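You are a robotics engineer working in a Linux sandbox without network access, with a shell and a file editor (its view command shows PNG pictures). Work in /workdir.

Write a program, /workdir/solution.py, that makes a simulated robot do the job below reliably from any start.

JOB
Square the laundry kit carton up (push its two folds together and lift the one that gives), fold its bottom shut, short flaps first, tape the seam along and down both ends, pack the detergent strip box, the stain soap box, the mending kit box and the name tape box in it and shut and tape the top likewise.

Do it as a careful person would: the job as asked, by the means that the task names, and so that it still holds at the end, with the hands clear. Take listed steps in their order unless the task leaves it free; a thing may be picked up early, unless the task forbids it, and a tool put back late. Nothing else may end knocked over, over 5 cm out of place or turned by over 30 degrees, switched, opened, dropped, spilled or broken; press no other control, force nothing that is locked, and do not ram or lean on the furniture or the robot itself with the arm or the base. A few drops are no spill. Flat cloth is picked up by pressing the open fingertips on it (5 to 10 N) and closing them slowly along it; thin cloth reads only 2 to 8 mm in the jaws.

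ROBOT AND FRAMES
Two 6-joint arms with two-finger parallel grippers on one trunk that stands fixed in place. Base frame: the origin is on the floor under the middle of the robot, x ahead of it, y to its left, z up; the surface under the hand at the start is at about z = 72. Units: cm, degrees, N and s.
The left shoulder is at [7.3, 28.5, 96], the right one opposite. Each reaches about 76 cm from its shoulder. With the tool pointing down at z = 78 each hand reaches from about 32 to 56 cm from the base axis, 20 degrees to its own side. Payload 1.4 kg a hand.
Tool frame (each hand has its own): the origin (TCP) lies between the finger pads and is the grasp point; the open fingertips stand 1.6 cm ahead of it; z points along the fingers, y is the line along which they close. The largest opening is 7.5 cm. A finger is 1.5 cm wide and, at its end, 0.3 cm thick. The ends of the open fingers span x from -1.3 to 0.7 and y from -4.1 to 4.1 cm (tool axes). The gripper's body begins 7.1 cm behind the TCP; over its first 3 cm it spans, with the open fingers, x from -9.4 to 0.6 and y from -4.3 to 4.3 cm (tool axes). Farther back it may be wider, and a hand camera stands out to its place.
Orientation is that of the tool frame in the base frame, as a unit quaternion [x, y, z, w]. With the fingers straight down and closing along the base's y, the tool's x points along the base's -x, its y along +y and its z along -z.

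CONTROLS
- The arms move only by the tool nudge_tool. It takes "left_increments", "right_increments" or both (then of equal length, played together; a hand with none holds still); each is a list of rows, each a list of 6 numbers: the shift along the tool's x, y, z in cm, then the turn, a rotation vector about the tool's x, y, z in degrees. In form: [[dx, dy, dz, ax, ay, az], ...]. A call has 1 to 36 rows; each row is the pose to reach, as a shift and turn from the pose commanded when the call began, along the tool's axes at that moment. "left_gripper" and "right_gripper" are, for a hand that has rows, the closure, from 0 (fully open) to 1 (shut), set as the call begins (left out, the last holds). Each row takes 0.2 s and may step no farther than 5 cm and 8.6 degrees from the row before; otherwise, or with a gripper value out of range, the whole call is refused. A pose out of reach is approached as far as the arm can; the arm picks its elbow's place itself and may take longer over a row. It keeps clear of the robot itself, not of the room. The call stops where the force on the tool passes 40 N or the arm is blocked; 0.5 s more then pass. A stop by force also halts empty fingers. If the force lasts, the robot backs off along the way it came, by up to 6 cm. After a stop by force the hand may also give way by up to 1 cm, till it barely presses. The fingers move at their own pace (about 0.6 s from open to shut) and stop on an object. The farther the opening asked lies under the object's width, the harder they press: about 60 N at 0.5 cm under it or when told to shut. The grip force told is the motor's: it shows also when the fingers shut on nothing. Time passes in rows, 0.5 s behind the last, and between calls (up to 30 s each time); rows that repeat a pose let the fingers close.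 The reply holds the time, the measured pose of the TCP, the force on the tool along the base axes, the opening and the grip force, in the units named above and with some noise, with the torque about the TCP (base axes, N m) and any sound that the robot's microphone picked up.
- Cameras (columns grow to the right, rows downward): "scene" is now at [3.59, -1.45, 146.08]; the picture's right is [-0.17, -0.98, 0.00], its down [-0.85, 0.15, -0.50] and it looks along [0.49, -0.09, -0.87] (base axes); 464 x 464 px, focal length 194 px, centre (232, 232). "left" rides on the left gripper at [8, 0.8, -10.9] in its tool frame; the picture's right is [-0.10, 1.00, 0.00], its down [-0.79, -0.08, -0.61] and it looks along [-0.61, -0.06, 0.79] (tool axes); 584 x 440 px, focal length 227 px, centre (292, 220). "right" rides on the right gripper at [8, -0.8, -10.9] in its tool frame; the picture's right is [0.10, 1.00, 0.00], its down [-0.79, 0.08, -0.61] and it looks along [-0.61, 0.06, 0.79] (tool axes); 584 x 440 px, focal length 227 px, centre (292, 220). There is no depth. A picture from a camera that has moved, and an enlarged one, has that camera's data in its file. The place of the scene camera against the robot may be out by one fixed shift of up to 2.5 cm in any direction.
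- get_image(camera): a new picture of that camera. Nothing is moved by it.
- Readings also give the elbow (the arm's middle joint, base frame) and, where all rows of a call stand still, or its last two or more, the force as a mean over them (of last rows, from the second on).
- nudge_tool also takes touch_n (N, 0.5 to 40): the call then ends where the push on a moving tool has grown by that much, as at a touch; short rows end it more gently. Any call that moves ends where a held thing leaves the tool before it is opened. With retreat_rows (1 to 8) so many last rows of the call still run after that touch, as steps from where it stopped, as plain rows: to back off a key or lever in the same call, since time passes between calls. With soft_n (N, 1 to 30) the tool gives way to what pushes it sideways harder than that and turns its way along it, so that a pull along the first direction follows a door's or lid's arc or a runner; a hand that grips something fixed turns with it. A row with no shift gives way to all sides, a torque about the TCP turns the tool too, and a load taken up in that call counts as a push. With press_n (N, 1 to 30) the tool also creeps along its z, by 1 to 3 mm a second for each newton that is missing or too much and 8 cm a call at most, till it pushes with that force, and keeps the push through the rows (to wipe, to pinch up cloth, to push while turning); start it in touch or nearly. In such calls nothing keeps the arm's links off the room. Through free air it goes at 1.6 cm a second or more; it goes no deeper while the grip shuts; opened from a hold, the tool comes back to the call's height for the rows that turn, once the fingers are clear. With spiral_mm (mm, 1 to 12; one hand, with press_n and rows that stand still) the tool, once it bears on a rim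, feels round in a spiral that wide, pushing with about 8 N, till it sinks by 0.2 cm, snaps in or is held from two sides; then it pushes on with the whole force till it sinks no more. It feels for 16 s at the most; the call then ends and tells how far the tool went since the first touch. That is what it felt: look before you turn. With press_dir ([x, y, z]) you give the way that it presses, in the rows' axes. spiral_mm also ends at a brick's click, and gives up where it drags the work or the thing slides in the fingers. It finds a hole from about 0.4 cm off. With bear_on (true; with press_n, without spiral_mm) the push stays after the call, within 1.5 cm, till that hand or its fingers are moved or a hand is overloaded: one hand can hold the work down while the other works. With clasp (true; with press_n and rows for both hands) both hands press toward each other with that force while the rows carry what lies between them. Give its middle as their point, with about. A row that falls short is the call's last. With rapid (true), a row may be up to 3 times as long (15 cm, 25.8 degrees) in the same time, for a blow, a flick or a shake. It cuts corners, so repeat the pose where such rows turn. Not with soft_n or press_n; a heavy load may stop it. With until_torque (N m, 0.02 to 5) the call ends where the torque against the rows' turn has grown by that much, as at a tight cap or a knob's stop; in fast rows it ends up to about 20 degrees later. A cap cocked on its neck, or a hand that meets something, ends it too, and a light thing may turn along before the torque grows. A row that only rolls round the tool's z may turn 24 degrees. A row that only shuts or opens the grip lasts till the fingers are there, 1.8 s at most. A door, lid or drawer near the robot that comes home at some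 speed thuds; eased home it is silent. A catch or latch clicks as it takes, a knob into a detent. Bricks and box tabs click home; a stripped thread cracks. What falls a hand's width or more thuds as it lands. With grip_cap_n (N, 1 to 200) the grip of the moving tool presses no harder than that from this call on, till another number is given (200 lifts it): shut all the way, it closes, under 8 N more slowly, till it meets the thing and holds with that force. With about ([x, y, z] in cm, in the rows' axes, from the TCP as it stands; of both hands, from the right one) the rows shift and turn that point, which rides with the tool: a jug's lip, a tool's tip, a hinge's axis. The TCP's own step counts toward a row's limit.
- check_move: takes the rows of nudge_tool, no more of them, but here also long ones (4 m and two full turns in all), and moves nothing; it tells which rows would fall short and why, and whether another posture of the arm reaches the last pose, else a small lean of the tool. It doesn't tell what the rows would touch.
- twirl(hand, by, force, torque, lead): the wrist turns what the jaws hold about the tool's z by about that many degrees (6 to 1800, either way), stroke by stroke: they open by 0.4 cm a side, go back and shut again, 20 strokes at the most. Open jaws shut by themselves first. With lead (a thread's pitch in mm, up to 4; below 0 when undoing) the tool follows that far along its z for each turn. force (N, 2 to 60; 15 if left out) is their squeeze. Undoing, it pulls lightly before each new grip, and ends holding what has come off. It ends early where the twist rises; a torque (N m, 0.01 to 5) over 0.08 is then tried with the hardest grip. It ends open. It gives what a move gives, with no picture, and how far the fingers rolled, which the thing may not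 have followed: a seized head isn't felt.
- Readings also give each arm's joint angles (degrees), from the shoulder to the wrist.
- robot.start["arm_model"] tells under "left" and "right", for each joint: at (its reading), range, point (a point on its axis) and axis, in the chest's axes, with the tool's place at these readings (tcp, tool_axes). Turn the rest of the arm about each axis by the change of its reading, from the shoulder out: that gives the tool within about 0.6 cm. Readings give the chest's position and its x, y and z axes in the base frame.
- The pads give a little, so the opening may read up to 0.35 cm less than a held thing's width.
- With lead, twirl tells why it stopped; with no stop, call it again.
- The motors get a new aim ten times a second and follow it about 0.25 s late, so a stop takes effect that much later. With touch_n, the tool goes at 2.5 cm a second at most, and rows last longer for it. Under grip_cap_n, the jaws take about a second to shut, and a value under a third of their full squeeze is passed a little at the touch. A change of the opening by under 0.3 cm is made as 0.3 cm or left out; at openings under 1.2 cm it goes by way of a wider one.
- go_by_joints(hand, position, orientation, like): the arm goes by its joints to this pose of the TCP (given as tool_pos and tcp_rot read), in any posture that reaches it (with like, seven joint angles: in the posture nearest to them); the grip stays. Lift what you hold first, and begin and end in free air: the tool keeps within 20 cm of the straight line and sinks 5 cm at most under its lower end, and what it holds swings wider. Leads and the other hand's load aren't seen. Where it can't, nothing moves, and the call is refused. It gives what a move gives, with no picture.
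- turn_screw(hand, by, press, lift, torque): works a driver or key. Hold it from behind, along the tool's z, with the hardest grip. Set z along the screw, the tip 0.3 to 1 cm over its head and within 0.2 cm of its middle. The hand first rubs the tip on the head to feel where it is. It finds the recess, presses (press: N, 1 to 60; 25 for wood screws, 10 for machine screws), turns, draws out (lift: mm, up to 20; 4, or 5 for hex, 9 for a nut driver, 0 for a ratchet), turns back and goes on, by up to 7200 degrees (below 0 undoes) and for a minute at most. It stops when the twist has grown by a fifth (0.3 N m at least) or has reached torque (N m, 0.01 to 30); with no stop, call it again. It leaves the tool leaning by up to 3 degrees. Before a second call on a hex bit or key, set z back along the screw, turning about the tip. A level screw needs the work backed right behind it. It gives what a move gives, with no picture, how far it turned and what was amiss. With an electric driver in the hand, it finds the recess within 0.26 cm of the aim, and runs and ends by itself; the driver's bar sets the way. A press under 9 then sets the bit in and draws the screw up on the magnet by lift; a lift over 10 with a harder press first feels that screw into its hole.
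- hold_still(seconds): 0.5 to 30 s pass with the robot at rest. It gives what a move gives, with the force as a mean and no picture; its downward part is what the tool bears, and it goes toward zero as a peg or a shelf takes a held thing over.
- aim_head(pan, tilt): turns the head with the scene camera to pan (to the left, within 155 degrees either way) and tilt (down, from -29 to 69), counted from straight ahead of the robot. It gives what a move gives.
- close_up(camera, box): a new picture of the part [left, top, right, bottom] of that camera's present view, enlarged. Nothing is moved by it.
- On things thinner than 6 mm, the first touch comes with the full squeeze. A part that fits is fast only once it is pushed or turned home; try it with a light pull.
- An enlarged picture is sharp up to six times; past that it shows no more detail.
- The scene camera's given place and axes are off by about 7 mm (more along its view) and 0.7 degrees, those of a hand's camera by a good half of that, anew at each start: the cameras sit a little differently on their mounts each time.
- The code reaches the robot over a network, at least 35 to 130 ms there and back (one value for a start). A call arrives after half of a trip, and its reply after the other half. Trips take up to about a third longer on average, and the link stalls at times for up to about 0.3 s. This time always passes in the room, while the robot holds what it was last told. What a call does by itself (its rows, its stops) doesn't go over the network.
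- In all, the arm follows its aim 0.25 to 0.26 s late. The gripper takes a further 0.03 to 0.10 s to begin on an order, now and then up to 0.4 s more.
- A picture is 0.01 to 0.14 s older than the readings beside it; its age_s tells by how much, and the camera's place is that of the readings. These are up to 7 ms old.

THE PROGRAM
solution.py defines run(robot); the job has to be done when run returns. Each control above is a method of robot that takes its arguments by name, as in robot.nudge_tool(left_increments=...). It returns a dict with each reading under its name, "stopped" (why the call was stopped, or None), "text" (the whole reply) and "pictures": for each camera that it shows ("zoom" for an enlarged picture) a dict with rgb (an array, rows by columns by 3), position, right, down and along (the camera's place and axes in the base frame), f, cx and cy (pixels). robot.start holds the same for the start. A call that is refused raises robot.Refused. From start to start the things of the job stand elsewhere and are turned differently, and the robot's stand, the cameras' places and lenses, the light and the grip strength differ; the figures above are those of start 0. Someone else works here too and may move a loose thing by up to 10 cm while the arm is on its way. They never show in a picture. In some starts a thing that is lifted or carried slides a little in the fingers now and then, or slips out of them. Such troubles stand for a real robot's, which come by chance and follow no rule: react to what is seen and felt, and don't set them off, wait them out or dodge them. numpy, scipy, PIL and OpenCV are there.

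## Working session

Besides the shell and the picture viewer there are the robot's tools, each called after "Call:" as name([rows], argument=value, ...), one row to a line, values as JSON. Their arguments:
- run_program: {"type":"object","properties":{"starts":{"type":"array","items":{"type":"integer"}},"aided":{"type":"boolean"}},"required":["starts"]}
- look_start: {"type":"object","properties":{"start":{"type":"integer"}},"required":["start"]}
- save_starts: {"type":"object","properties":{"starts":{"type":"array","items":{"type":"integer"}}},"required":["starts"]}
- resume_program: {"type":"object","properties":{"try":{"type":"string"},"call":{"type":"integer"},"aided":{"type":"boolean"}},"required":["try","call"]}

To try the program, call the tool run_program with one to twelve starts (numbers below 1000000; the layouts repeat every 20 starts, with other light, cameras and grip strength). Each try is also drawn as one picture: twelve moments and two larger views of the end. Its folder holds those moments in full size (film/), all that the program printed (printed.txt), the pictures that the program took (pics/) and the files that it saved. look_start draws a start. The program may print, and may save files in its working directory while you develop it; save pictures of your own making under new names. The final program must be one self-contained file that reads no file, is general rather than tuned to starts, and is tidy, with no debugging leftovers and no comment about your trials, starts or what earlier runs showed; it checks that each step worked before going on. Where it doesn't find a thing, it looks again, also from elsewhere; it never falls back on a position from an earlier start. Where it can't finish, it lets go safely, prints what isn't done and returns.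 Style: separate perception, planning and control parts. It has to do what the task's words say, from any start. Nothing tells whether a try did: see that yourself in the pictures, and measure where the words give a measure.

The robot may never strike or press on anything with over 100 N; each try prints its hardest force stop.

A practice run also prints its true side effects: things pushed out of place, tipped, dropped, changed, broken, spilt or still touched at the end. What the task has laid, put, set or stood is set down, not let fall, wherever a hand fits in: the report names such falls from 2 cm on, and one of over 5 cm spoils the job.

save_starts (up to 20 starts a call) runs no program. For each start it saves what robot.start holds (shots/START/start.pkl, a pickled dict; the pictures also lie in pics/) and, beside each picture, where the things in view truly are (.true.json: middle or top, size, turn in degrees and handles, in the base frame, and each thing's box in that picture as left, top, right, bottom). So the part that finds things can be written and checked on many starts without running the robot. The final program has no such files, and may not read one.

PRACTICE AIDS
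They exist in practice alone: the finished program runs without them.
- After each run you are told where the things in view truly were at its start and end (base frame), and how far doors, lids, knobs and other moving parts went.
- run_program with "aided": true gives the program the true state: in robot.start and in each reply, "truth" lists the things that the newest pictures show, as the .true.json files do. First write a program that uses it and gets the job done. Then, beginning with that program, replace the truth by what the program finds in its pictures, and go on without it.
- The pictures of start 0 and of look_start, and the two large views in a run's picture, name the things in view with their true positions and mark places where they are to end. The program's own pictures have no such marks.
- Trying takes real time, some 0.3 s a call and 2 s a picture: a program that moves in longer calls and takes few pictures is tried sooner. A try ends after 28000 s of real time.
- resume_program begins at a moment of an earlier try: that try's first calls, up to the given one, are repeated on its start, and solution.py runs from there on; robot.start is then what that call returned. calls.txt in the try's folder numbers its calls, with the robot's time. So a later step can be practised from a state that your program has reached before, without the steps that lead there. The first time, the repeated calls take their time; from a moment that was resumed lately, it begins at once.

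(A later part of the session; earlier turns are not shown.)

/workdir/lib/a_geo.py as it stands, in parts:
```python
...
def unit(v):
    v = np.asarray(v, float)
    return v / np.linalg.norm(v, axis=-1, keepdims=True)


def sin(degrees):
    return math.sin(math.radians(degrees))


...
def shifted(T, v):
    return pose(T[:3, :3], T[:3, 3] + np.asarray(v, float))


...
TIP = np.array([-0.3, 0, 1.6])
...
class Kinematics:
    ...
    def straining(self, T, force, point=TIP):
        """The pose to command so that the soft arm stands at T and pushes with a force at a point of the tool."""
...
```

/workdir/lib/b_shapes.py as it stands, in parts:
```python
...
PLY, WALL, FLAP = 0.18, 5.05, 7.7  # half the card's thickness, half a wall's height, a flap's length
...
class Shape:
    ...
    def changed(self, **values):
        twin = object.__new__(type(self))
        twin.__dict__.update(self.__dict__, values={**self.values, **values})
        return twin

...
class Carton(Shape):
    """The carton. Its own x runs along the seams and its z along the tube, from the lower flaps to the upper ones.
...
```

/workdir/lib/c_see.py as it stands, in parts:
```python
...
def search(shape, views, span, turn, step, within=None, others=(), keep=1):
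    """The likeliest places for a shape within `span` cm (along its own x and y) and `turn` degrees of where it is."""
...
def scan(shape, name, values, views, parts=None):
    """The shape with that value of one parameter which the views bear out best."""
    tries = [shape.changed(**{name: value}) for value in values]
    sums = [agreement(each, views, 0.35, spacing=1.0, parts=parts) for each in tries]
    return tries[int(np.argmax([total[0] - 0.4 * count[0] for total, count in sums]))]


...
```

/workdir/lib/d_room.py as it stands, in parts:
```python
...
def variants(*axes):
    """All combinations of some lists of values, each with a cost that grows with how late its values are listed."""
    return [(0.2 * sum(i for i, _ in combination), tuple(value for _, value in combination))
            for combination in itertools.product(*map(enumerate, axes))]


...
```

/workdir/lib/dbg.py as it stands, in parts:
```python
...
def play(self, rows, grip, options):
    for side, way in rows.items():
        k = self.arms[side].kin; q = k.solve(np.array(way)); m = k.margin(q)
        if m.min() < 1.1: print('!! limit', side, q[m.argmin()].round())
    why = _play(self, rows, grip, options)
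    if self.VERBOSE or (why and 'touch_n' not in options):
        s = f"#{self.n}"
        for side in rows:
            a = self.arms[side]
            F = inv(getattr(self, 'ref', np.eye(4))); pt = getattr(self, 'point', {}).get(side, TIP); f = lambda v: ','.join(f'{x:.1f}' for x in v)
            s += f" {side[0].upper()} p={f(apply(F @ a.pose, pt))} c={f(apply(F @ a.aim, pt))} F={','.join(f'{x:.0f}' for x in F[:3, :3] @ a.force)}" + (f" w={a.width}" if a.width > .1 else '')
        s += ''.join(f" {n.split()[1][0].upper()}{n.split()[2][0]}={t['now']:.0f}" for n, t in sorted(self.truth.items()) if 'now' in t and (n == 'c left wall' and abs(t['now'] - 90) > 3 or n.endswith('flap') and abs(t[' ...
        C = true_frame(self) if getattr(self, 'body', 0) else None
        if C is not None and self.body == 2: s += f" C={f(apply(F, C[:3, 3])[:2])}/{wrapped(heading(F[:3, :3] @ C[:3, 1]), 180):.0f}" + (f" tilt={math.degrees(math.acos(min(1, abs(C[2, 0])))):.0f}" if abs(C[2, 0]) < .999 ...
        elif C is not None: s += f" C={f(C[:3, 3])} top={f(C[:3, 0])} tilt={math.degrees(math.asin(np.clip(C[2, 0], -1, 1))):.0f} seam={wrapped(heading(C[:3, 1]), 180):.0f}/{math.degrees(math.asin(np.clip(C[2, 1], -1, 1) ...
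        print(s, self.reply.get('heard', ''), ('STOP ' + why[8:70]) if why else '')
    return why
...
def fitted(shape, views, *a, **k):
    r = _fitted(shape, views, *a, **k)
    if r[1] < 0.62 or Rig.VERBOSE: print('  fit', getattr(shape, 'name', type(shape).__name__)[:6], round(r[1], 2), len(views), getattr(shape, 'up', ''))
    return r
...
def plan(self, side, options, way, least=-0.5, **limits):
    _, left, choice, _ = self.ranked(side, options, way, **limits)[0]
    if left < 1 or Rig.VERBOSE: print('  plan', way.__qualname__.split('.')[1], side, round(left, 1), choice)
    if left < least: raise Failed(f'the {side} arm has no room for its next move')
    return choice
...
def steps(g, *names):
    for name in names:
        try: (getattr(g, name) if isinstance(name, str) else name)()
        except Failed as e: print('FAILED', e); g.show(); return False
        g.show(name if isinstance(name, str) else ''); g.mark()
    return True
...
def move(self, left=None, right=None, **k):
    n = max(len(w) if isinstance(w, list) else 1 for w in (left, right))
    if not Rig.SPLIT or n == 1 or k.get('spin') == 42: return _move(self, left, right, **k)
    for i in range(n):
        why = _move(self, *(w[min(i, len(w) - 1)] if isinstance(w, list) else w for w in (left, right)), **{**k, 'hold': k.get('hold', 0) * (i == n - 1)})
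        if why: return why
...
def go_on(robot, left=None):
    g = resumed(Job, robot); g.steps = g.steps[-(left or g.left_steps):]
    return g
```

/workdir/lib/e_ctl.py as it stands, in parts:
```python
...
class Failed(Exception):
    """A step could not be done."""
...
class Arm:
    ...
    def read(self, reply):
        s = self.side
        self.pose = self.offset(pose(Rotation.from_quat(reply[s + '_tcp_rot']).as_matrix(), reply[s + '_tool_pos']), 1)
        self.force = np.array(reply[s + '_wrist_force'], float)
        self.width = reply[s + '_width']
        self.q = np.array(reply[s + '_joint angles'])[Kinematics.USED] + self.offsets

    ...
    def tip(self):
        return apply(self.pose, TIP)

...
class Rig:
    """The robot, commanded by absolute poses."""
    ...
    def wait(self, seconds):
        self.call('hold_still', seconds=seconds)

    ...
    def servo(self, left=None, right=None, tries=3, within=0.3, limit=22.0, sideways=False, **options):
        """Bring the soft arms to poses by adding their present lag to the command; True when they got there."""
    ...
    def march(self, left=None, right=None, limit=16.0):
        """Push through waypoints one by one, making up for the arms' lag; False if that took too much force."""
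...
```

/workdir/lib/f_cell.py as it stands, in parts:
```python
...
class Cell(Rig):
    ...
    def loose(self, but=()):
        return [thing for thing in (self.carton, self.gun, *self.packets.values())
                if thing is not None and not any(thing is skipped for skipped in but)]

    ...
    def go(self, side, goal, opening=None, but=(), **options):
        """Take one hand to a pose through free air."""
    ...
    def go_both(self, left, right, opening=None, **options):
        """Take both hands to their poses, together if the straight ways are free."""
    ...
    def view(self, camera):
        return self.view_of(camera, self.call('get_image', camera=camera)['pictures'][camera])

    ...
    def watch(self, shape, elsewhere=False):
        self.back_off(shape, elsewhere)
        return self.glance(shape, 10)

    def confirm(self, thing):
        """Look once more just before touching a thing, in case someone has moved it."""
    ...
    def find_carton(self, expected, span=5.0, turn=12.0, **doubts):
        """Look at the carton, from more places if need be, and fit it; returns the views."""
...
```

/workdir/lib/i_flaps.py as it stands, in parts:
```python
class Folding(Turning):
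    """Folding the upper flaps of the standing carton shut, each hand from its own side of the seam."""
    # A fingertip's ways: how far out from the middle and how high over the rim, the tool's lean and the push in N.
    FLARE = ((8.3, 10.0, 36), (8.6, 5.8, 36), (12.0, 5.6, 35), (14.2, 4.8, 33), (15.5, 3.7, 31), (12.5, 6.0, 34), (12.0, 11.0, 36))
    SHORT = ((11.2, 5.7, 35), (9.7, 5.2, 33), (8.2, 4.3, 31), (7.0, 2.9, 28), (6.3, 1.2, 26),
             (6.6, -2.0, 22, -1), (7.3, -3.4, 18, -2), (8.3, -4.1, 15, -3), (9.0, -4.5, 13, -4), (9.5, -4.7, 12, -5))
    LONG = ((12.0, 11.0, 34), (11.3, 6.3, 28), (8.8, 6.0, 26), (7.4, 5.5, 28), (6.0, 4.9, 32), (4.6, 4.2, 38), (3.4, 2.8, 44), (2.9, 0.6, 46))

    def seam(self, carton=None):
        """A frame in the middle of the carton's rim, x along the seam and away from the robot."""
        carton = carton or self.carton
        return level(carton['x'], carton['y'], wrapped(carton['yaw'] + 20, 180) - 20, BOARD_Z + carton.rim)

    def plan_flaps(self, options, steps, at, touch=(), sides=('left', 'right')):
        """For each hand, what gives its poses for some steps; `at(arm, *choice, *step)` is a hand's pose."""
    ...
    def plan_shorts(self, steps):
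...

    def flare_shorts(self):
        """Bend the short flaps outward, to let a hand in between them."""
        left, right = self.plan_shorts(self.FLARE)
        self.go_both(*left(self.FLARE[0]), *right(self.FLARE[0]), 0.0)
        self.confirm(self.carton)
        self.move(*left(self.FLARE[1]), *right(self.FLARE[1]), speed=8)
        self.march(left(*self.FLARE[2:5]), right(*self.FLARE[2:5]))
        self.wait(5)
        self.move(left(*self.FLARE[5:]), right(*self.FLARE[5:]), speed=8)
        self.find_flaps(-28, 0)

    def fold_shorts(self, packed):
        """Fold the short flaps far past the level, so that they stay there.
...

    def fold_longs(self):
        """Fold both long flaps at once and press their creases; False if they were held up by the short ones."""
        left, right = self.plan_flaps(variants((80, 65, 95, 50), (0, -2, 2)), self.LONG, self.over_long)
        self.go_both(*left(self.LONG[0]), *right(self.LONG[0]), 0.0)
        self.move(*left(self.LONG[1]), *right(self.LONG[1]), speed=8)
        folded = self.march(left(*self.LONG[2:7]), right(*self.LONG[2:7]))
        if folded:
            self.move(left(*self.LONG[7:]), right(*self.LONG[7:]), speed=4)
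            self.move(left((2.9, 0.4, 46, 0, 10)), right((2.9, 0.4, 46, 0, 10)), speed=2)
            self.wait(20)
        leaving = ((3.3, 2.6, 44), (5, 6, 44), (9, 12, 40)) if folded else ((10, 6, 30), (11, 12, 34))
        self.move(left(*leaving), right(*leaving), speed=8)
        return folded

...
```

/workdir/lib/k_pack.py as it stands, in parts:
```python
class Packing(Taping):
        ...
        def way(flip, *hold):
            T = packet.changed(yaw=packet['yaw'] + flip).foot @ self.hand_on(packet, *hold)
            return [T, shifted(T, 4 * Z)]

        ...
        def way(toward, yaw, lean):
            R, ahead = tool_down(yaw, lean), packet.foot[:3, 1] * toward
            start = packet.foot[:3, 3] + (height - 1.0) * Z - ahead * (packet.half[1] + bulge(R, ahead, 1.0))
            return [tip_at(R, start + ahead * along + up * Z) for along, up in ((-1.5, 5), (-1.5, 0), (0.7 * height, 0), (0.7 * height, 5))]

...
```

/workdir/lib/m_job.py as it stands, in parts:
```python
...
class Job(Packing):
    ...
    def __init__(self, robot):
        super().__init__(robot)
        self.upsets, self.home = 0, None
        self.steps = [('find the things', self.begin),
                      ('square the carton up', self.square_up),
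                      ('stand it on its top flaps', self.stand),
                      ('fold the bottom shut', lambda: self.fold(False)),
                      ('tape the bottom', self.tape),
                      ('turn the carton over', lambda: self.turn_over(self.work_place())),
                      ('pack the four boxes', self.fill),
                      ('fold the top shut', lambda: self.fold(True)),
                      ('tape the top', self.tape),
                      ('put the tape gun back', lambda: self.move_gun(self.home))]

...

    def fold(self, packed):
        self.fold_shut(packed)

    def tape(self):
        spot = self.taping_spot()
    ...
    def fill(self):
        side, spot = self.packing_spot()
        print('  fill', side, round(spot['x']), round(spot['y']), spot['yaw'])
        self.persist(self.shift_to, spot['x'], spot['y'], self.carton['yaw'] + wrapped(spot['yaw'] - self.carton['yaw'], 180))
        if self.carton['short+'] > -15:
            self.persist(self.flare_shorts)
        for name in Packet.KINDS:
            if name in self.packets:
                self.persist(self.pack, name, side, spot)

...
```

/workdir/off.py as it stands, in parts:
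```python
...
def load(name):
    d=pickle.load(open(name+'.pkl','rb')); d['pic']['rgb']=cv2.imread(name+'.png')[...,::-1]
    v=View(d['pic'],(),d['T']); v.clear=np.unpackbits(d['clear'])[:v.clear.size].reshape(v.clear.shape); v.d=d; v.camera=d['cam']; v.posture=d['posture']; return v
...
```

Call:
resume_program(try="090_start37", call=404, aided=true)

```text
start 37: the program ran to its end; ended at 1064 s after 132 calls; force stops 0; side effects: none; picture: runs/091_start37/film.png
truly, at the start (base frame, cm): laundry kit carton middle [33.6, 5.5, 73.1], turned -89.0 degrees; detergent strip box middle [47.8, 25.0, 74.3], turned 145.0 degrees; laundry kit carton inside top [29.1, 5.4, 80.7], turned -89.0 degrees; stain soap box middle [36.9, 30.1, 74.4], turned -92.0 degrees; mending kit box middle [29.0, 27.9, 74.0], turned -86.0 degrees; name tape box middle [23.6, 39.0, 74.1], turned 78.0 degrees; laundry kit carton back bottom flap middle [25.0, -9.7, 74.0], turned to 0.0 degrees (shut 90.0, open 0.0); laundry kit carton front bottom flap middle [24.7, 5.3, 73.1], turned to 0.0 degrees (shut 90.0, open 0.0); laundry kit carton back wall middle [33.9, -9.5, 74.0], turned to 178.0 degrees (shut 90.0, open 0.0); black work board middle [34.8, -3.0, 72.4], turned -89.0 degrees; laundry kit carton left bottom flap middle [25.0, 8.8, 73.7], turned to 0.0 degrees (shut 90.0, open 0.0); laundry kit carton left wall middle [33.5, 9.0, 73.7], turned to 2.0 degrees (shut 90.0, open 0.0); laundry kit carton back top flap middle [42.8, -9.3, 74.0], turned to 0.0 degrees (shut 90.0, open 0.0); laundry kit carton front top flap middle [42.4, 5.7, 73.1], turned to 0.0 degrees (shut 90.0, open 0.0); laundry kit carton left top flap middle [42.0, 9.2, 73.7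], turned to 0.0 degrees (shut 90.0, open 0.0); red tape gun middle [35.9, -35.9, 75.8], turned 1.0 degrees
truly, at the end (base frame, cm): laundry kit carton middle [42.4, -0.7, 78.1], turned -52.0 degrees; detergent strip box middle [40.7, -6.4, 75.0], turned 121.0 degrees; mending kit box middle [39.0, -5.8, 77.4], turned -57.0 degrees; laundry kit carton left top flap middle [28.6, 4.4, 86.5], turned to -15.5 degrees (shut 90.0, open 0.0); laundry kit carton back top flap middle [32.7, -7.5, 84.6], turned to 67.9 degrees (shut 90.0, open 0.0); laundry kit carton left wall middle [29.2, 3.6, 78.1], turned to 92.3 degrees (shut 90.0, open 0.0); laundry kit carton front top flap middle [39.8, -2.8, 85.1], turned to 59.4 degrees (shut 90.0, open 0.0); laundry kit carton right top flap middle [43.3, -14.4, 86.6], turned to -7.3 degrees (shut 90.0, open 0.0); laundry kit carton back wall middle [29.9, -9.7, 78.1], turned to 87.7 degrees (shut 90.0, open 0.0); laundry kit carton right wall middle [43.0, -14.0, 78.1], turned to 92.3 degrees (shut 90.0, open 0.0); black work board middle [34.8, -3.0, 72.4], turned -89.0 degrees; laundry kit carton right bottom flap middle [40.8, -10.9, 73.4], turned to 89.7 degrees (shut 90.0, open 0.0); red tape gun middle [66.9, -38.0, 77.4], turned 102.0 degrees; carton leaflet middle [67.6, 7.2, 85.3], turned -92.0 degrees
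truly, parts that move: laundry kit carton back bottom flap turns from 90 (shut) to 0 (open) degrees: 0 at the start, 0 to 90.4 on the way, 90 at the end; laundry kit carton front bottom flap turns from 90 (shut) to 0 (open) degrees: 0 at the start, 0 to 90.2 on the way, 90 at the end; laundry kit carton back wall turns from 90 (shut) to 0 (open) degrees: 178 at the start, 87.7 to 178 on the way, 87.7 at the end; laundry kit carton left bottom flap turns from 90 (shut) to 0 (open) degrees: 0 at the start, 0 to 98.4 on the way, 97.3 at the end; laundry kit carton left wall turns from 90 (shut) to 0 (open) degrees: 2 at the start, 2 to 92.4 on the way, 92.3 at the end; laundry kit carton back top flap turns from 90 (shut) to 0 (open) degrees: 0 at the start, 0 to 113.5 on the way, 67.9 at the end; laundry kit carton front top flap turns from 90 (shut) to 0 (open) degrees: 0 at the start, 0 to 100.2 on the way, 59.4 at the end; laundry kit carton left top flap turns from 90 (shut) to 0 (open) degrees: 0 at the start, -31.4 to 2.2 on the way, -15.5 at the end
resumed 090_start37 404 0.3
  fill left 34 -3 -45
#404 t=811 shift_to true[35.4 -2.2 78.1] seam-40 top[0. 0. 1.] Bb=90 Bt=6 Fb=90 Lb=98 Lt=-31 Lw=92 Rt=-32 Rw=92 | [34.5 -2.7 78.1] -41 short+=-30 short-=-31 long-=6
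  pack stain 1.5 (0, 0, 12, 0)
  confirm stain soap box 0.65 0.66 [0.2 0. ] 3
  stow [ 0.  12.  18.   2.2] depth 1.4
  inside {'teal': np.float32(7.8), 'yellow': np.float32(2.7), 'red': np.float32(0.0), 'blue': np.float32(0.0)}
#427 t=855 pack true[35.4 -2.2 78.1] seam-40 top[-0. -0.  1.] Bb=90 Bt=6 Fb=90 Lt=-31 Lw=92 Rb=90 Rt=-32 Rw=92 | [34.5 -2.7 78.1] -41 short+=-30 short-=-31 long-=6
  fit mendin 0.62 2 2
  fit mendin 0.51 2 1
  fit mendin 0.44 2 0
  pack mendi 2.1 (0, 0, 6, 0)
  stow [ 0.   6.  13.   2.2] depth 0.3
  inside {'teal': np.float32(2.5), 'yellow': np.float32(2.2), 'red': np.float32(6.7), 'blue': np.float32(0.0)}
#449 t=891 pack true[35.4 -2.2 78.1] seam-40 top[-0. -0.  1.] Bb=90 Bt=6 Fb=90 Lt=-31 Lw=92 Rb=90 Rt=-32 Rw=92 | [34.5 -2.7 78.1] -41 short+=-30 short-=-31 long-=6
  pack name  2.8 (180, 0, 6, 7)
  stow [ 0.   6.  13.   2.2] depth -0.2
  inside {'teal': np.float32(2.4), 'yellow': np.float32(0.1), 'red': np.float32(6.9), 'blue': np.float32(2.2)}
#471 t=929 pack true[35.4 -2.2 78.1] seam-40 top[-0. -0.  1.] Bb=90 Bt=6 Fb=90 Lt=-31 Lw=92 Rb=90 Rt=-32 Rw=92 | [34.5 -2.7 78.1] -41 short+=-30 short-=-31 long-=6
#471 t=929 fill true[35.4 -2.2 78.1] seam-40 top[-0. -0.  1.] Bb=90 Bt=6 Fb=90 Lt=-31 Lw=92 Rb=90 Rt=-32 Rw=92 | [34.5 -2.7 78.1] -41 short+=-30 short-=-31 long-=6
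#504 t=1001 <lambda> true[31.   0.4 78.1] seam-42 top[0. 0. 1.] Bb=90 Bt=68 Fb=90 Ft=59 Lb=97 Lt=-8 Lw=92 Rt=-7 Rw=92 | [30.2  0.7 78.1] -42 short+=88 long+=58 short-=88 long-=65
  tape 35 -6 -50 3.2 [ 37. -30.  49.]
  pair 0.8 ((90, 28, -30, 0.9), (30, 38, -30, 0.9))
  fit tape g 0.0 2 
  fit tape g 0.0 3 
  fit tape g 0.0 3 
  fit tape g 0.1 3 
#535 t=1062 tape_end true[36.1 -5.2 78.1] seam-53 top[0. 0. 1.] Bb=90 Bt=100 Fb=90 Ft=100 Lb=97 Lt=-30 Lw=92 Rt=-7 | [35.4 -5.5 78.1] -52 
#535 t=1062 tape true[36.1 -5.2 78.1] seam-53 top[0. 0. 1.] Bb=90 Bt=100 Fb=90 Ft=100 Lb=97 Lt=-30 Lw=92 Rt=-7 | [35.4 -5.5 78.1] -52 
Stopped: the tape gun is not found. Not done: tape the top; put the tape gun back.
```

```bash
cd /workdir; python3 - <<'E'
import pickle,glob,numpy as np
for r in ('088','089','090','091'):
    for f in sorted(glob.glob(f'runs/{r}*/v*.pkl')):
        d=pickle.load(open(f,'rb')); t=d['truth'].get('red tape gun')
        if t: print(r,f[-9:-4],t['centre'],t.get('yaw'),t.get('tilt'),end=' | ')
    print()
E
ls runs/091_start37/*.png | tr '\n' ' ' | sed 's#runs/091_start37/##g'; sed -n 472,505p runs/091_start37/calls.txt | tr '\n' ';'
```

```text
088 v224l [36.9, -32.7, 75.8] 49.0 0 | 088 v225l [36.9, -32.7, 75.8] 49.0 0 | 088 v227s [36.9, -32.7, 75.8] 49.0 0 | 088 v228l [36.9, -32.7, 75.8] 49.0 0 | 088 v229r [36.9, -32.7, 75.8] 49.0 0 | 088 v240s [36.9, -32.7, 75.8] 49.0 0 | 088 v241l [36.9, -32.7, 75.8] 49.0 0 | 088 v242r [36.9, -32.7, 75.8] 49.0 0 | 088 v252s [36.9, -32.8, 75.8] 49.0 0 | 088 v253l [36.9, -32.8, 75.8] 49.0 0 | 088 v254r [36.9, -32.8, 75.8] 49.0 0 | 088 v259r [36.9, -32.8, 75.8] 49.0 0 | 088 v260s [36.9, -32.8, 75.8] 49.0 0 | 088 v283s [37.0, -32.8, 75.8] 49.0 0 | 088 v284l [37.0, -32.8, 75.8] 49.0 0 | 088 v285r [37.0, -32.8, 75.8] 49.0 0 | 



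film.png v407l.png v408s.png v410s.png v411l.png v412r.png v418s.png v419l.png v420r.png v427l.png v429l.png v430s.png v432s.png v433l.png v434r.png v440s.png v441l.png v442r.png v449l.png v451l.png v452s.png v454s.png v455l.png v456r.png v462s.png v463l.png v464r.png v471l.png v474s.png v475l.png v476r.png v502s.png v503l.png v504r.png v506s.png v507l.png v508r.png v516s.png v517l.png v518r.png v520s.png v521l.png v522r.png v526r.png v527s.png v529r.png v531r.png v533r.png v535r.png 472 933.9 s nudge_tool;473 940.9 s nudge_tool;474 940.9 s close_up;475 941.0 s get_image;476 941.0 s get_image;477 942.7 s nudge_tool;478 943.5 s nudge_tool;479 945.6 s nudge_tool;480 946.4 s nudge_tool;481 947.6 s nudge_tool;482 948.8 s nudge_tool;483 951.7 s nudge_tool;484 952.6 s go_by_joints;485 954.2 s nudge_tool;486 956.3 s nudge_tool;487 957.5 s nudge_tool;488 958.8 s nudge_tool;489 959.8 s nudge_tool;490 960.5 s nudge_tool;491 961.7 s nudge_tool;492 962.9 s nudge_tool;493 964.0 s nudge_tool;494 965.0 s nudge_tool;495 966.2 s nudge_tool;496 967.2 s nudge_tool;497 968.7 s nudge_tool;498 971.1 s nudge_tool;499 991.6 s hold_still;500 994.6 s nudge_tool;501 1000.9 s nudge_tool;502 1000.9 s close_up;503 1001.0 s get_image;504 1001.1 s get_image;505 1008.9 s nudge_tool;
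```

View /workdir/runs/091_start37/film.png

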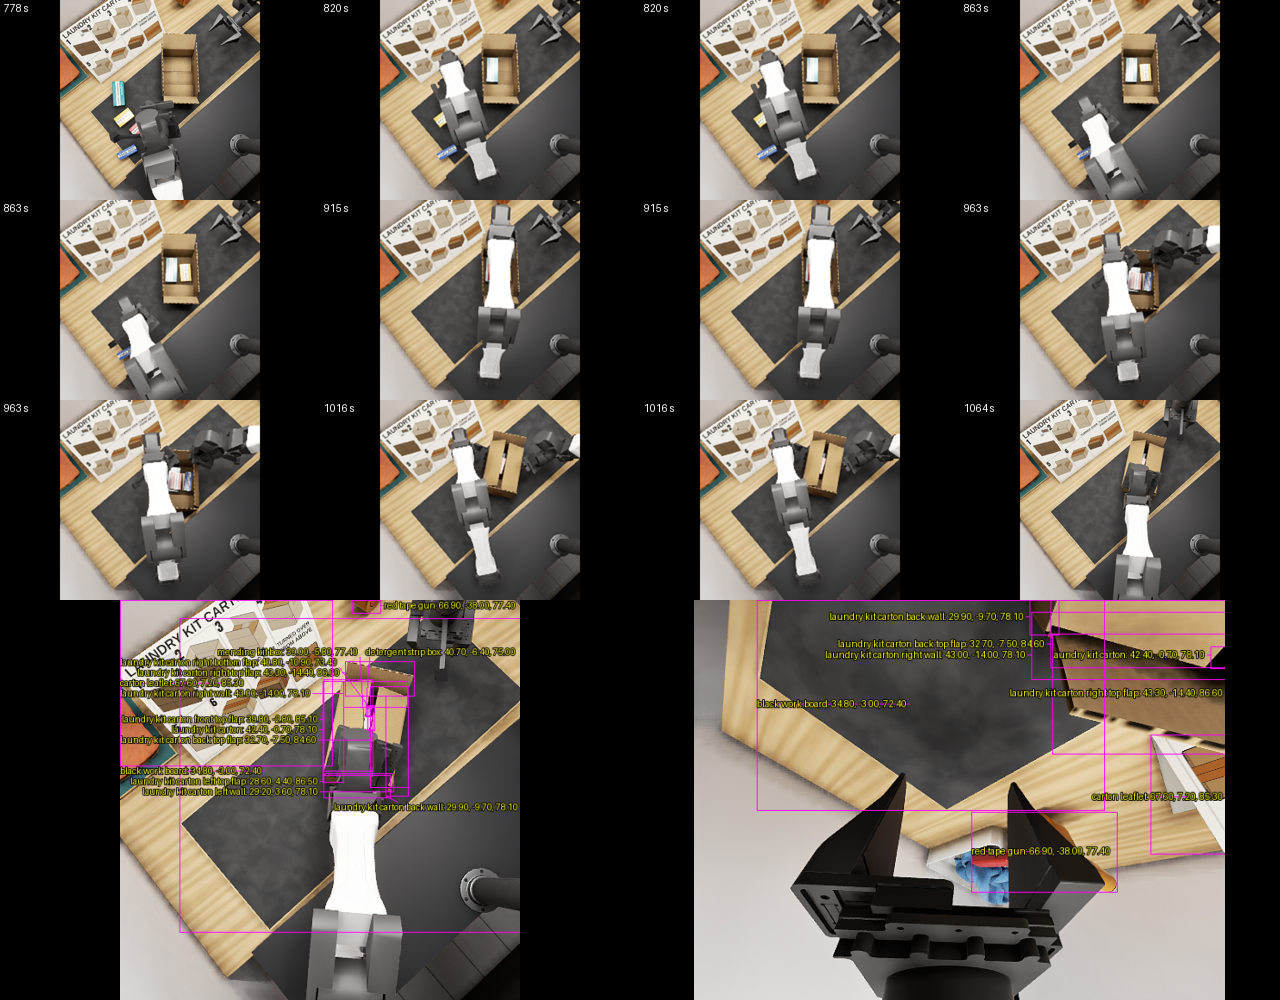

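```bash
cd /workdir; python3 - <<'E'
import cv2,numpy as np,glob
fs=['runs/090_start37/film/00_561s.png','runs/090_start37/film/01_593s.png']+glob.glob('runs/089_start37/v298r.png')+['runs/091_start37/v474s.png','runs/091_start37/v475l.png','runs/091_start37/v476r.png']
ims=[cv2.resize(cv2.imread(f),(440,400)) for f in fs]
cv2.imwrite('v/m.png',np.vstack([np.hstack(ims[:3]),np.hstack(ims[3:])]))
E
sed -n 255,290p runs/089_start37/calls.txt | tr '\n' ';' | sed 's/nudge_tool/n/g'; echo;  sed -n 255,290p runs/088_start37/calls.txt | tr '\n' ';' | sed 's/nudge_tool/n/g'
```

```text
255 480.5 s n;256 481.6 s n;257 485.4 s n;258 490.3 s n;259 490.3 s get_image;260 490.4 s close_up;261 493.8 s n;262 495.0 s n;263 496.1 s n;264 498.1 s n;265 499.8 s n;266 506.4 s n;267 512.5 s n;268 514.9 s n;269 518.0 s n;270 525.2 s n;271 527.6 s n;272 529.9 s n;273 535.3 s n;274 538.4 s n;275 544.7 s n;276 550.4 s n;277 551.6 s n;278 552.4 s n;279 554.5 s n;280 556.3 s n;281 557.4 s n;282 560.7 s n;283 560.8 s close_up;284 560.9 s get_image;285 560.9 s get_image;286 566.2 s n;287 570.6 s n;288 572.7 s n;289 573.9 s n;290 575.0 s n;
255 480.5 s n;256 481.6 s n;257 485.4 s n;258 490.3 s n;259 490.3 s get_image;260 490.4 s close_up;261 493.8 s n;262 495.0 s n;263 496.1 s n;264 498.1 s n;265 499.8 s n;266 506.4 s n;267 512.5 s n;268 514.9 s n;269 518.0 s n;270 525.2 s n;271 527.5 s n;272 529.9 s n;273 535.2 s n;274 538.4 s n;275 544.8 s n;276 550.5 s n;277 551.7 s n;278 552.4 s n;279 554.6 s n;280 556.1 s n;281 557.3 s n;282 560.6 s n;283 560.6 s close_up;284 560.7 s get_image;285 560.8 s get_image;286 566.7 s n;287 570.9 s n;288 573.1 s n;
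```

View /workdir/v/m.png

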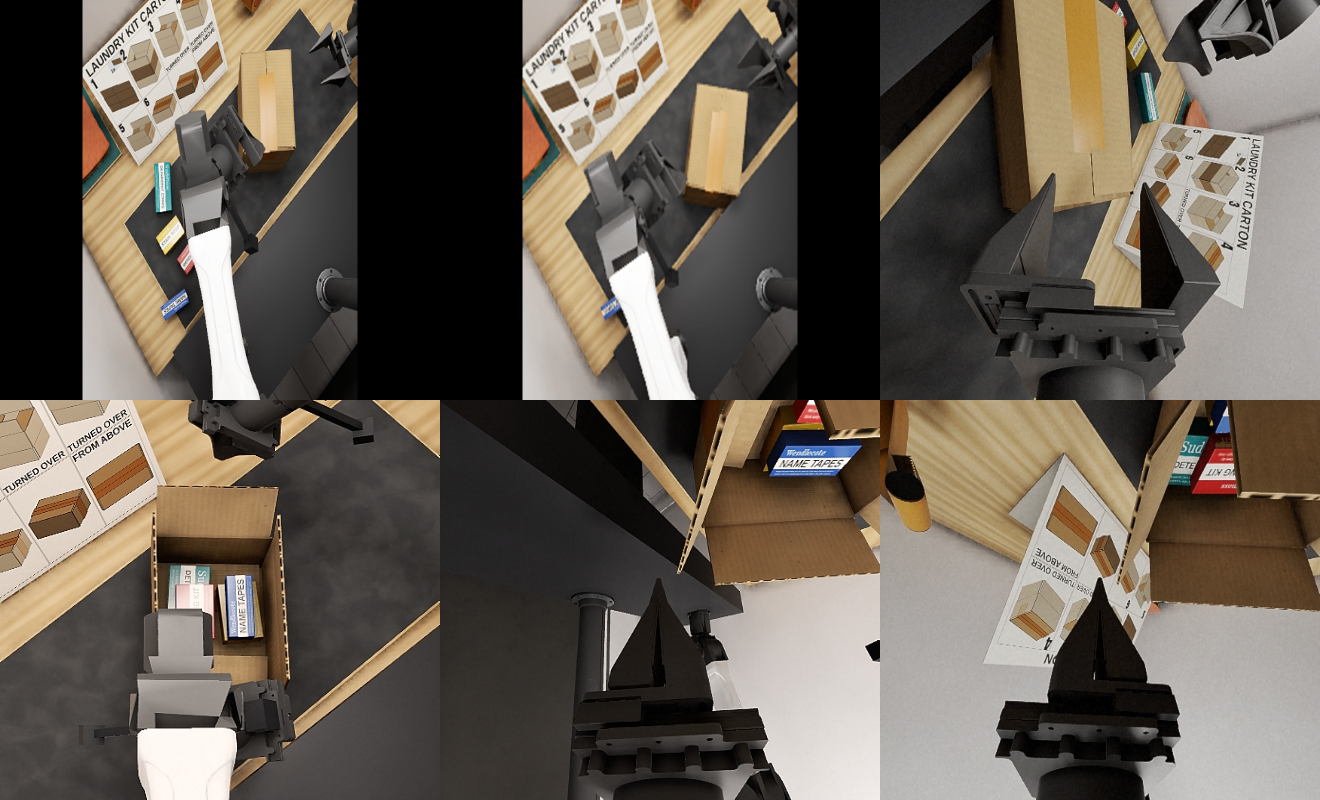

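```bash
cd /workdir; paste <(cut -d' ' -f2 runs/088_start37/calls.txt) <(cut -d' ' -f2 runs/089_start37/calls.txt) | awk 'NR<=285{d=($1-p1)-($2-p2); if (d>0.25||d<-0.25) print NR,$1,$2,d; p1=$1;p2=$2}'; cat > lib/x3.py <<'E'
def run(robot):
    g=go_on(robot,3); Rig.VERBOSE=True; g.ref=g.seam(); g.body=2
    steps(g,lambda: g.fold_shorts(True))
    g.view('scene')
E
./mk a_ b_ c_ d_ e_ f_ g_ h_ i_ j_ k_ m_ dbg x3
```

```text
280 556.1 556.3 -0.3
```

Call:
resume_program(try="091_start37", call=471, aided=true)

```text
start 37: the program ran to its end; ended at 953 s after 13 calls; force stops 0; side effects: lk carton left top is still touched; lk carton right top is still touched; picture: runs/092_start37/film.png
truly, at the start (base frame, cm): laundry kit carton middle [33.6, 5.5, 73.1], turned -89.0 degrees; detergent strip box middle [47.8, 25.0, 74.3], turned 145.0 degrees; laundry kit carton inside top [29.1, 5.4, 80.7], turned -89.0 degrees; stain soap box middle [36.9, 30.1, 74.4], turned -92.0 degrees; mending kit box middle [29.0, 27.9, 74.0], turned -86.0 degrees; name tape box middle [23.6, 39.0, 74.1], turned 78.0 degrees; laundry kit carton back bottom flap middle [25.0, -9.7, 74.0], turned to 0.0 degrees (shut 90.0, open 0.0); laundry kit carton front bottom flap middle [24.7, 5.3, 73.1], turned to 0.0 degrees (shut 90.0, open 0.0); laundry kit carton back wall middle [33.9, -9.5, 74.0], turned to 178.0 degrees (shut 90.0, open 0.0); black work board middle [34.8, -3.0, 72.4], turned -89.0 degrees; laundry kit carton left bottom flap middle [25.0, 8.8, 73.7], turned to 0.0 degrees (shut 90.0, open 0.0); laundry kit carton left wall middle [33.5, 9.0, 73.7], turned to 2.0 degrees (shut 90.0, open 0.0); laundry kit carton back top flap middle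 [42.8, -9.3, 74.0], turned to 0.0 degrees (shut 90.0, open 0.0); laundry kit carton front top flap middle [42.4, 5.7, 73.1], turned to 0.0 degrees (shut 90.0, open 0.0); laundry kit carton left top flap middle [42.0, 9.2, 73.7], turned to 0.0 degrees (shut 90.0, open 0.0); red tape gun middle [35.9, -35.9, 75.8], turned 1.0 degrees
truly, at the end (base frame, cm): laundry kit carton middle [38.5, 2.9, 82.9], turned -44.0 degrees; detergent strip box middle [37.2, -2.6, 79.9], turned 132.0 degrees; laundry kit carton inside top [32.6, -2.6, 79.2], turned -44.0 degrees; stain soap box middle [31.7, -6.9, 80.7], turned -39.0 degrees; mending kit box middle [35.7, -1.9, 82.5], turned -45.0 degrees; name tape box middle [32.1, -6.7, 83.3], turned -43.0 degrees; laundry kit carton left top flap middle [26.2, 5.2, 93.2], turned to 2.2 degrees (shut 90.0, open 0.0); laundry kit carton right top flap middle [41.9, -10.1, 90.9], turned to 2.7 degrees (shut 90.0, open 0.0); laundry kit carton left wall middle [25.0, 5.4, 84.7], turned to 92.4 degrees (shut 90.0, open 0.0); laundry kit carton right wall middle [40.9, -10.2, 82.5], turned to 92.4 degrees (shut 90.0, open 0.0); laundry kit carton front top flap middle [39.6, 2.7, 91.8], turned to 1.4 degrees (shut 90.0, open 0.0); laundry kit carton back top flap middle [28.8, -7.5, 93.1], turned to 5.8 degrees (shut 90.0, open 0.0); laundry kit carton left bottom flap middle [27.0, 2.7, 80.3], turned to 98.3 degrees (shut 90.0, open 0.0); laundry kit carton right bottom flap middle [37.7, -7.4, 78.2], turned to 89.9 degrees (shut 90.0, open 0.0); laundry kit carton back wall middle [27.4, -7.7, 84.3], turned to 87.6 degrees (shut 90.0, open 0.0); laundry kit carton back bottom flap middle [29.4, -4.9, 79.0], turned to 90.2 degrees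 (shut 90.0, open 0.0)
truly, parts that move: laundry kit carton back bottom flap turns from 90 (shut) to 0 (open) degrees: 0 at the start, 0 to 90.3 on the way, 90.2 at the end; laundry kit carton front bottom flap turns from 90 (shut) to 0 (open) degrees: 0 at the start, 0 to 90.2 on the way, 90.2 at the end; laundry kit carton back wall turns from 90 (shut) to 0 (open) degrees: 178 at the start, 87.6 to 178 on the way, 87.6 at the end; laundry kit carton left bottom flap turns from 90 (shut) to 0 (open) degrees: 0 at the start, 0 to 98.4 on the way, 98.3 at the end; laundry kit carton left wall turns from 90 (shut) to 0 (open) degrees: 2 at the start, 2 to 92.4 on the way, 92.4 at the end; laundry kit carton back top flap turns from 90 (shut) to 0 (open) degrees: 0 at the start, 0 to 5.9 on the way, 5.8 at the end; laundry kit carton front top flap turns from 90 (shut) to 0 (open) degrees: 0 at the start, 0 to 1.4 on the way, 1.4 at the end; laundry kit carton left top flap turns from 90 (shut) to 0 (open) degrees: 0 at the start, -31.4 to 2.2 on the way, 2.2 at the end
resumed 091_start37 471 0.7
  pair 1.4 ((85, 0), (85, 0))
#472 L p=-17.9,-0.8,9.5 c=-17.8,-0.8,9.6 F=1,-0,-0 C=0.3,1.0/1  
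#473 R p=13.1,-10.8,-7.1 c=13.4,-10.6,-7.1 F=-0,-1,-1 C=0.4,1.0/1  
#477 L p=-17.4,-0.3,4.7 c=-17.4,-0.3,4.6 F=-0,0,1 R p=12.8,-11.3,-11.9 c=13.0,-11.1,-12.1 F=0,1,0 C=0.4,1.0/1  
#478 L p=-17.4,-0.3,4.4 c=-17.3,-0.4,4.5 F=1,1,-0 R p=13.0,-11.1,-12.2 c=13.1,-10.9,-12.2 F=-0,0,1 C=0.4,1.0/1  
#479 L p=-11.8,-0.9,5.4 c=-11.1,-0.9,5.4 F=-2,1,1 R p=8.0,-10.4,-11.4 c=6.9,-10.6,-11.2 F=3,2,3 Lt=-1 Rt=3 C=0.4,1.0/1  
#480 L p=-11.4,-0.9,5.4 c=-10.5,-0.8,5.3 F=-2,1,4 R p=7.7,-10.4,-11.3 c=5.7,-11.2,-11.0 F=3,-0,1 C=0.3,1.0/1  
#481 L p=-11.5,-0.9,5.1 c=-8.8,-0.3,4.7 F=-6,1,10 R p=8.2,-10.7,-11.2 c=3.2,-12.5,-10.9 F=10,0,2 C=0.3,1.0/1  
#482 L p=-11.5,-0.8,4.8 c=-7.0,0.1,4.4 F=-11,2,14 R p=8.0,-10.8,-11.4 c=0.3,-13.6,-10.8 F=16,-1,9 C=0.3,1.0/1  
#483 L p=-12.6,-0.5,10.5 c=-7.0,-0.8,10.6 F=-14,0,-1 R p=9.2,-10.1,-7.1 c=2.7,-9.4,-6.9 F=14,1,-3 C=-1.4,-0.8/-4 tilt=8  
#483 t=953  true[32.9 -2.4 83.6] seam-45 top[ 0.13 -0.01  0.99] Bb=90 Bt=6 Lb=98 Lt=2 Lw=92 Rb=90 Rt=3 Rw=92 | [34.5 -2.7 78.1] -41 short+=-30 short-=-31 long-=6
```

```bash
cd /workdir; python3 - <<'E'
p='lib/i_flaps.py'
s=open(p).read()
s=s.replace('''    SHORT = (''','''    SPLAY = ((4.4, 10.5, 42), (4.4, 6.0, 42), (7.3, 5.7, 42), (9.0, 5.2, 42), (10.2, 4.6, 42), (6.5, 6.0, 42), (6.5, 11.0, 42))
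    SHORT = (''')
a=s.index("    def flare_shorts(self"); b=s.index("    def fold_longs(self")
s=s[:a]+'''    def plan_longs(self, steps):
        return self.plan_flaps(variants((80, 65, 95, 50), (0, -2, 2)), steps, self.over_long)

    def approach(self, left, right, steps):
        """Bring both fingertips over the carton and down to where they begin their push."""
        self.go_both(*left(steps[0]), *right(steps[0]), 0.0)
        self.confirm(self.carton)
        self.move(*left(steps[1]), *right(steps[1]), speed=8)

    def flare(self, plan, steps, seconds):
        """Bend two opposite flaps outward."""
        left, right = plan(steps)
        self.approach(left, right, steps)
        self.march(left(*steps[2:5]), right(*steps[2:5]))
        self.wait(seconds)
        self.move(left(*steps[5:]), right(*steps[5:]), speed=8)

    def flare_longs(self):
        """Take the long flaps out of the short ones' way."""
        self.flare(self.plan_longs, self.SPLAY, 3)
        self.carton = self.carton.changed(**{'long+': -12, 'long-': -12})

    def open_wide(self):
        """Flare all four flaps, to let a hand in between them."""
        self.flare_longs()
        self.flare(self.plan_shorts, self.FLARE, 5)
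        self.find_flaps(-28, -12)

    def give_way(self):
        """Take both fingertips off flaps that do not fold."""
        away = unit((self.left.tip - self.right.tip) * (1, 1, 0))
        self.move(*([shifted(arm.pose, arm.way * out * away + up * Z) for out, up in ((0.5, 0), (3, 1.5), (3, 9))] for arm in self.arms.values()), speed=8)
        return False

    def fold_shorts(self, packed):
        """Fold the short flaps far past the level, so that they stay there; False if they jam.

        The far one cannot pass the goods: the right hand holds it on them till a long flap lies over it."""
        out = 13.4 + FLAP * sin(max(0.0, -self.carton['short+'], -self.carton['short-']))
        start = (out + 0.4, 10.0, 36), (out, 5.8 - 0.2 * (out - 13.4), 36)
        left, right = self.plan_shorts(start + self.SHORT)
        self.approach(left, right, start)
        self.servo(*left(start[1]), *right(start[1]), tries=1)
        if not self.march(left(*self.SHORT[:5]), right(*self.SHORT[:5])):
            return self.give_way()
        if packed:
            self.move(right=right(*self.SHORT[5:7]), speed=2, touch_n=6)
            self.move(right=self.right.kin.straining(self.right.pose, -9 * Z), speed=2)
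        if not self.move(left(*self.SHORT[5:]), None if packed else right(*self.SHORT[5:]), speed=3, hold=2, touch_n=24):
            self.wait(20)
        leaving = ((7.4, -3.0, 19), (7.0, 0, 25), (7.0, 4, 30), (7.0, 11, 40))[int(self.left.tip[2] - self.seam()[2, 3] > -2):]
        self.move(left(*leaving), None if packed else right(*leaving), speed=7)
        if packed:
            self.right.busy = True
            folding = self.plan_flaps(variants((80, 65, 95, 50), (-4, -5.5, -2.5)), self.LONG, self.over_long, sides=['left'])[0]
            self.go('left', *folding(self.LONG[0]))
            self.move(*folding(self.LONG[1]), speed=8)
            self.march(folding(*self.LONG[2:5]))
            self.move(right=right((6.5, 0, 25), (6.5, 4, 30), (6.5, 11, 40)), speed=7)
            self.right.busy = False
            self.march(folding(*self.LONG[5:7]))
            self.move(folding(self.LONG[7], (2.9, 0.4, 46, 0, 6)), speed=4, hold=10)
            self.move(folding((3.3, 2.6, 44), (5, 6, 44), (9, 12, 40)), speed=8)
        return True

    def fold_longs(self):
        """Fold both long flaps at once and press their creases; False if they are held up by the short ones."""
        left, right = self.plan_longs(self.LONG)
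        self.approach(left, right, self.LONG)
        if not self.march(left(*self.LONG[2:7]), right(*self.LONG[2:7])):
            return self.give_way()
        self.move(left(*self.LONG[7:]), right(*self.LONG[7:]), speed=4)
        self.move(left((2.9, 0.4, 46, 0, 10)), right((2.9, 0.4, 46, 0, 10)), speed=2)
        self.wait(20)
        leaving = (3.3, 2.6, 44), (5, 6, 44), (9, 12, 40)
        self.move(left(*leaving), right(*leaving), speed=8)
        return True

    def find_flaps(self, short, long, span=4.0, turn=10.0):
        """Find the carton, whose upper flaps are expected at about these angles, and the angles that they have."""
        expected = self.carton.changed(spread=90, **dict(zip(Carton.UPPER, (short, long) * 2)))
        views = self.watch(expected)
        carton = search(expected, views, span, turn, 1.0)[0]
        for _ in range(2):
            for part, name in ((5, 'long+'), (7, 'long-')):
                carton = scan(carton, name, np.arange(-35, 92, 5), views, [part])
            for part, name in ((4, 'short+'), (6, 'short-')):
                carton = scan(carton, name, np.arange(95, -50, -5), views, [part])
            free = [name for name in Carton.UPPER if name[0] == 'l' or carton[name] < 70] + ['spread'] * (carton.stance == 'stilts' and long < 20)
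            carton, rating = fitted(carton, views, 1.5, 5, self.loose([self.carton]), **dict.fromkeys(free, 6))
        self.carton = carton
        if rating < 0.5:
            self.find_carton(carton, **dict.fromkeys(free, 6))

    def fold_shut(self, packed):
        """Fold the short flaps and then the long ones."""
        for attempt in range(4):
            if attempt or max(self.carton['long+'], self.carton['long-']) > -4:
                self.flare_longs()
            if not self.fold_shorts(packed):
                self.find_flaps(0, -12)
                continue
            self.find_flaps(90, 52 if self.fold_longs() else 0)
            if min(self.carton['long+'], self.carton['long-']) > 35 and min(self.carton['short+'], self.carton['short-']) > 60:
                return
        raise Failed('the flaps do not fold shut')
'''
open(p,'w').write(s)
p='lib/m_job.py'
s=open(p).read().replace("self.flare_shorts","self.open_wide").replace("lambda: self.fold(","lambda: self.fold_shut(").replace('''    def fold(self, packed):
        self.fold_shut(packed)

''','')
open(p,'w').write(s)
p='lib/dbg.py'
s=open(p).read()
s=s.replace("pt = getattr(self, 'point', {}).get(side, TIP)","pt = TIP")
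open(p,'w').write(s)
E
cat > lib/x3.py <<'E'
def run(robot):
    g=go_on(robot,3); Rig.VERBOSE=True; g.ref=g.seam(); g.body=2
    steps(g,g.flare_longs,lambda: g.fold_shorts(True),g.fold_longs,lambda: g.find_flaps(90,52))
E
./mk a_ b_ c_ d_ e_ f_ g_ h_ i_ j_ k_ m_ dbg x3; grep -n "short+\|long+" lib/[fghjkm]_*.py | cut -c1-170
```

```text
lib/j_tape.py:139:        if min(self.carton['long+'], self.carton['long-']) < 78:
lib/k_pack.py:60:        flared = self.carton.changed(**{'short+': -28, 'short-': -28})
lib/m_job.py:56:        if self.carton.stance == 'lying' and not self.carton['short+']:
lib/m_job.py:84:        if self.carton['short+'] > -15:
```

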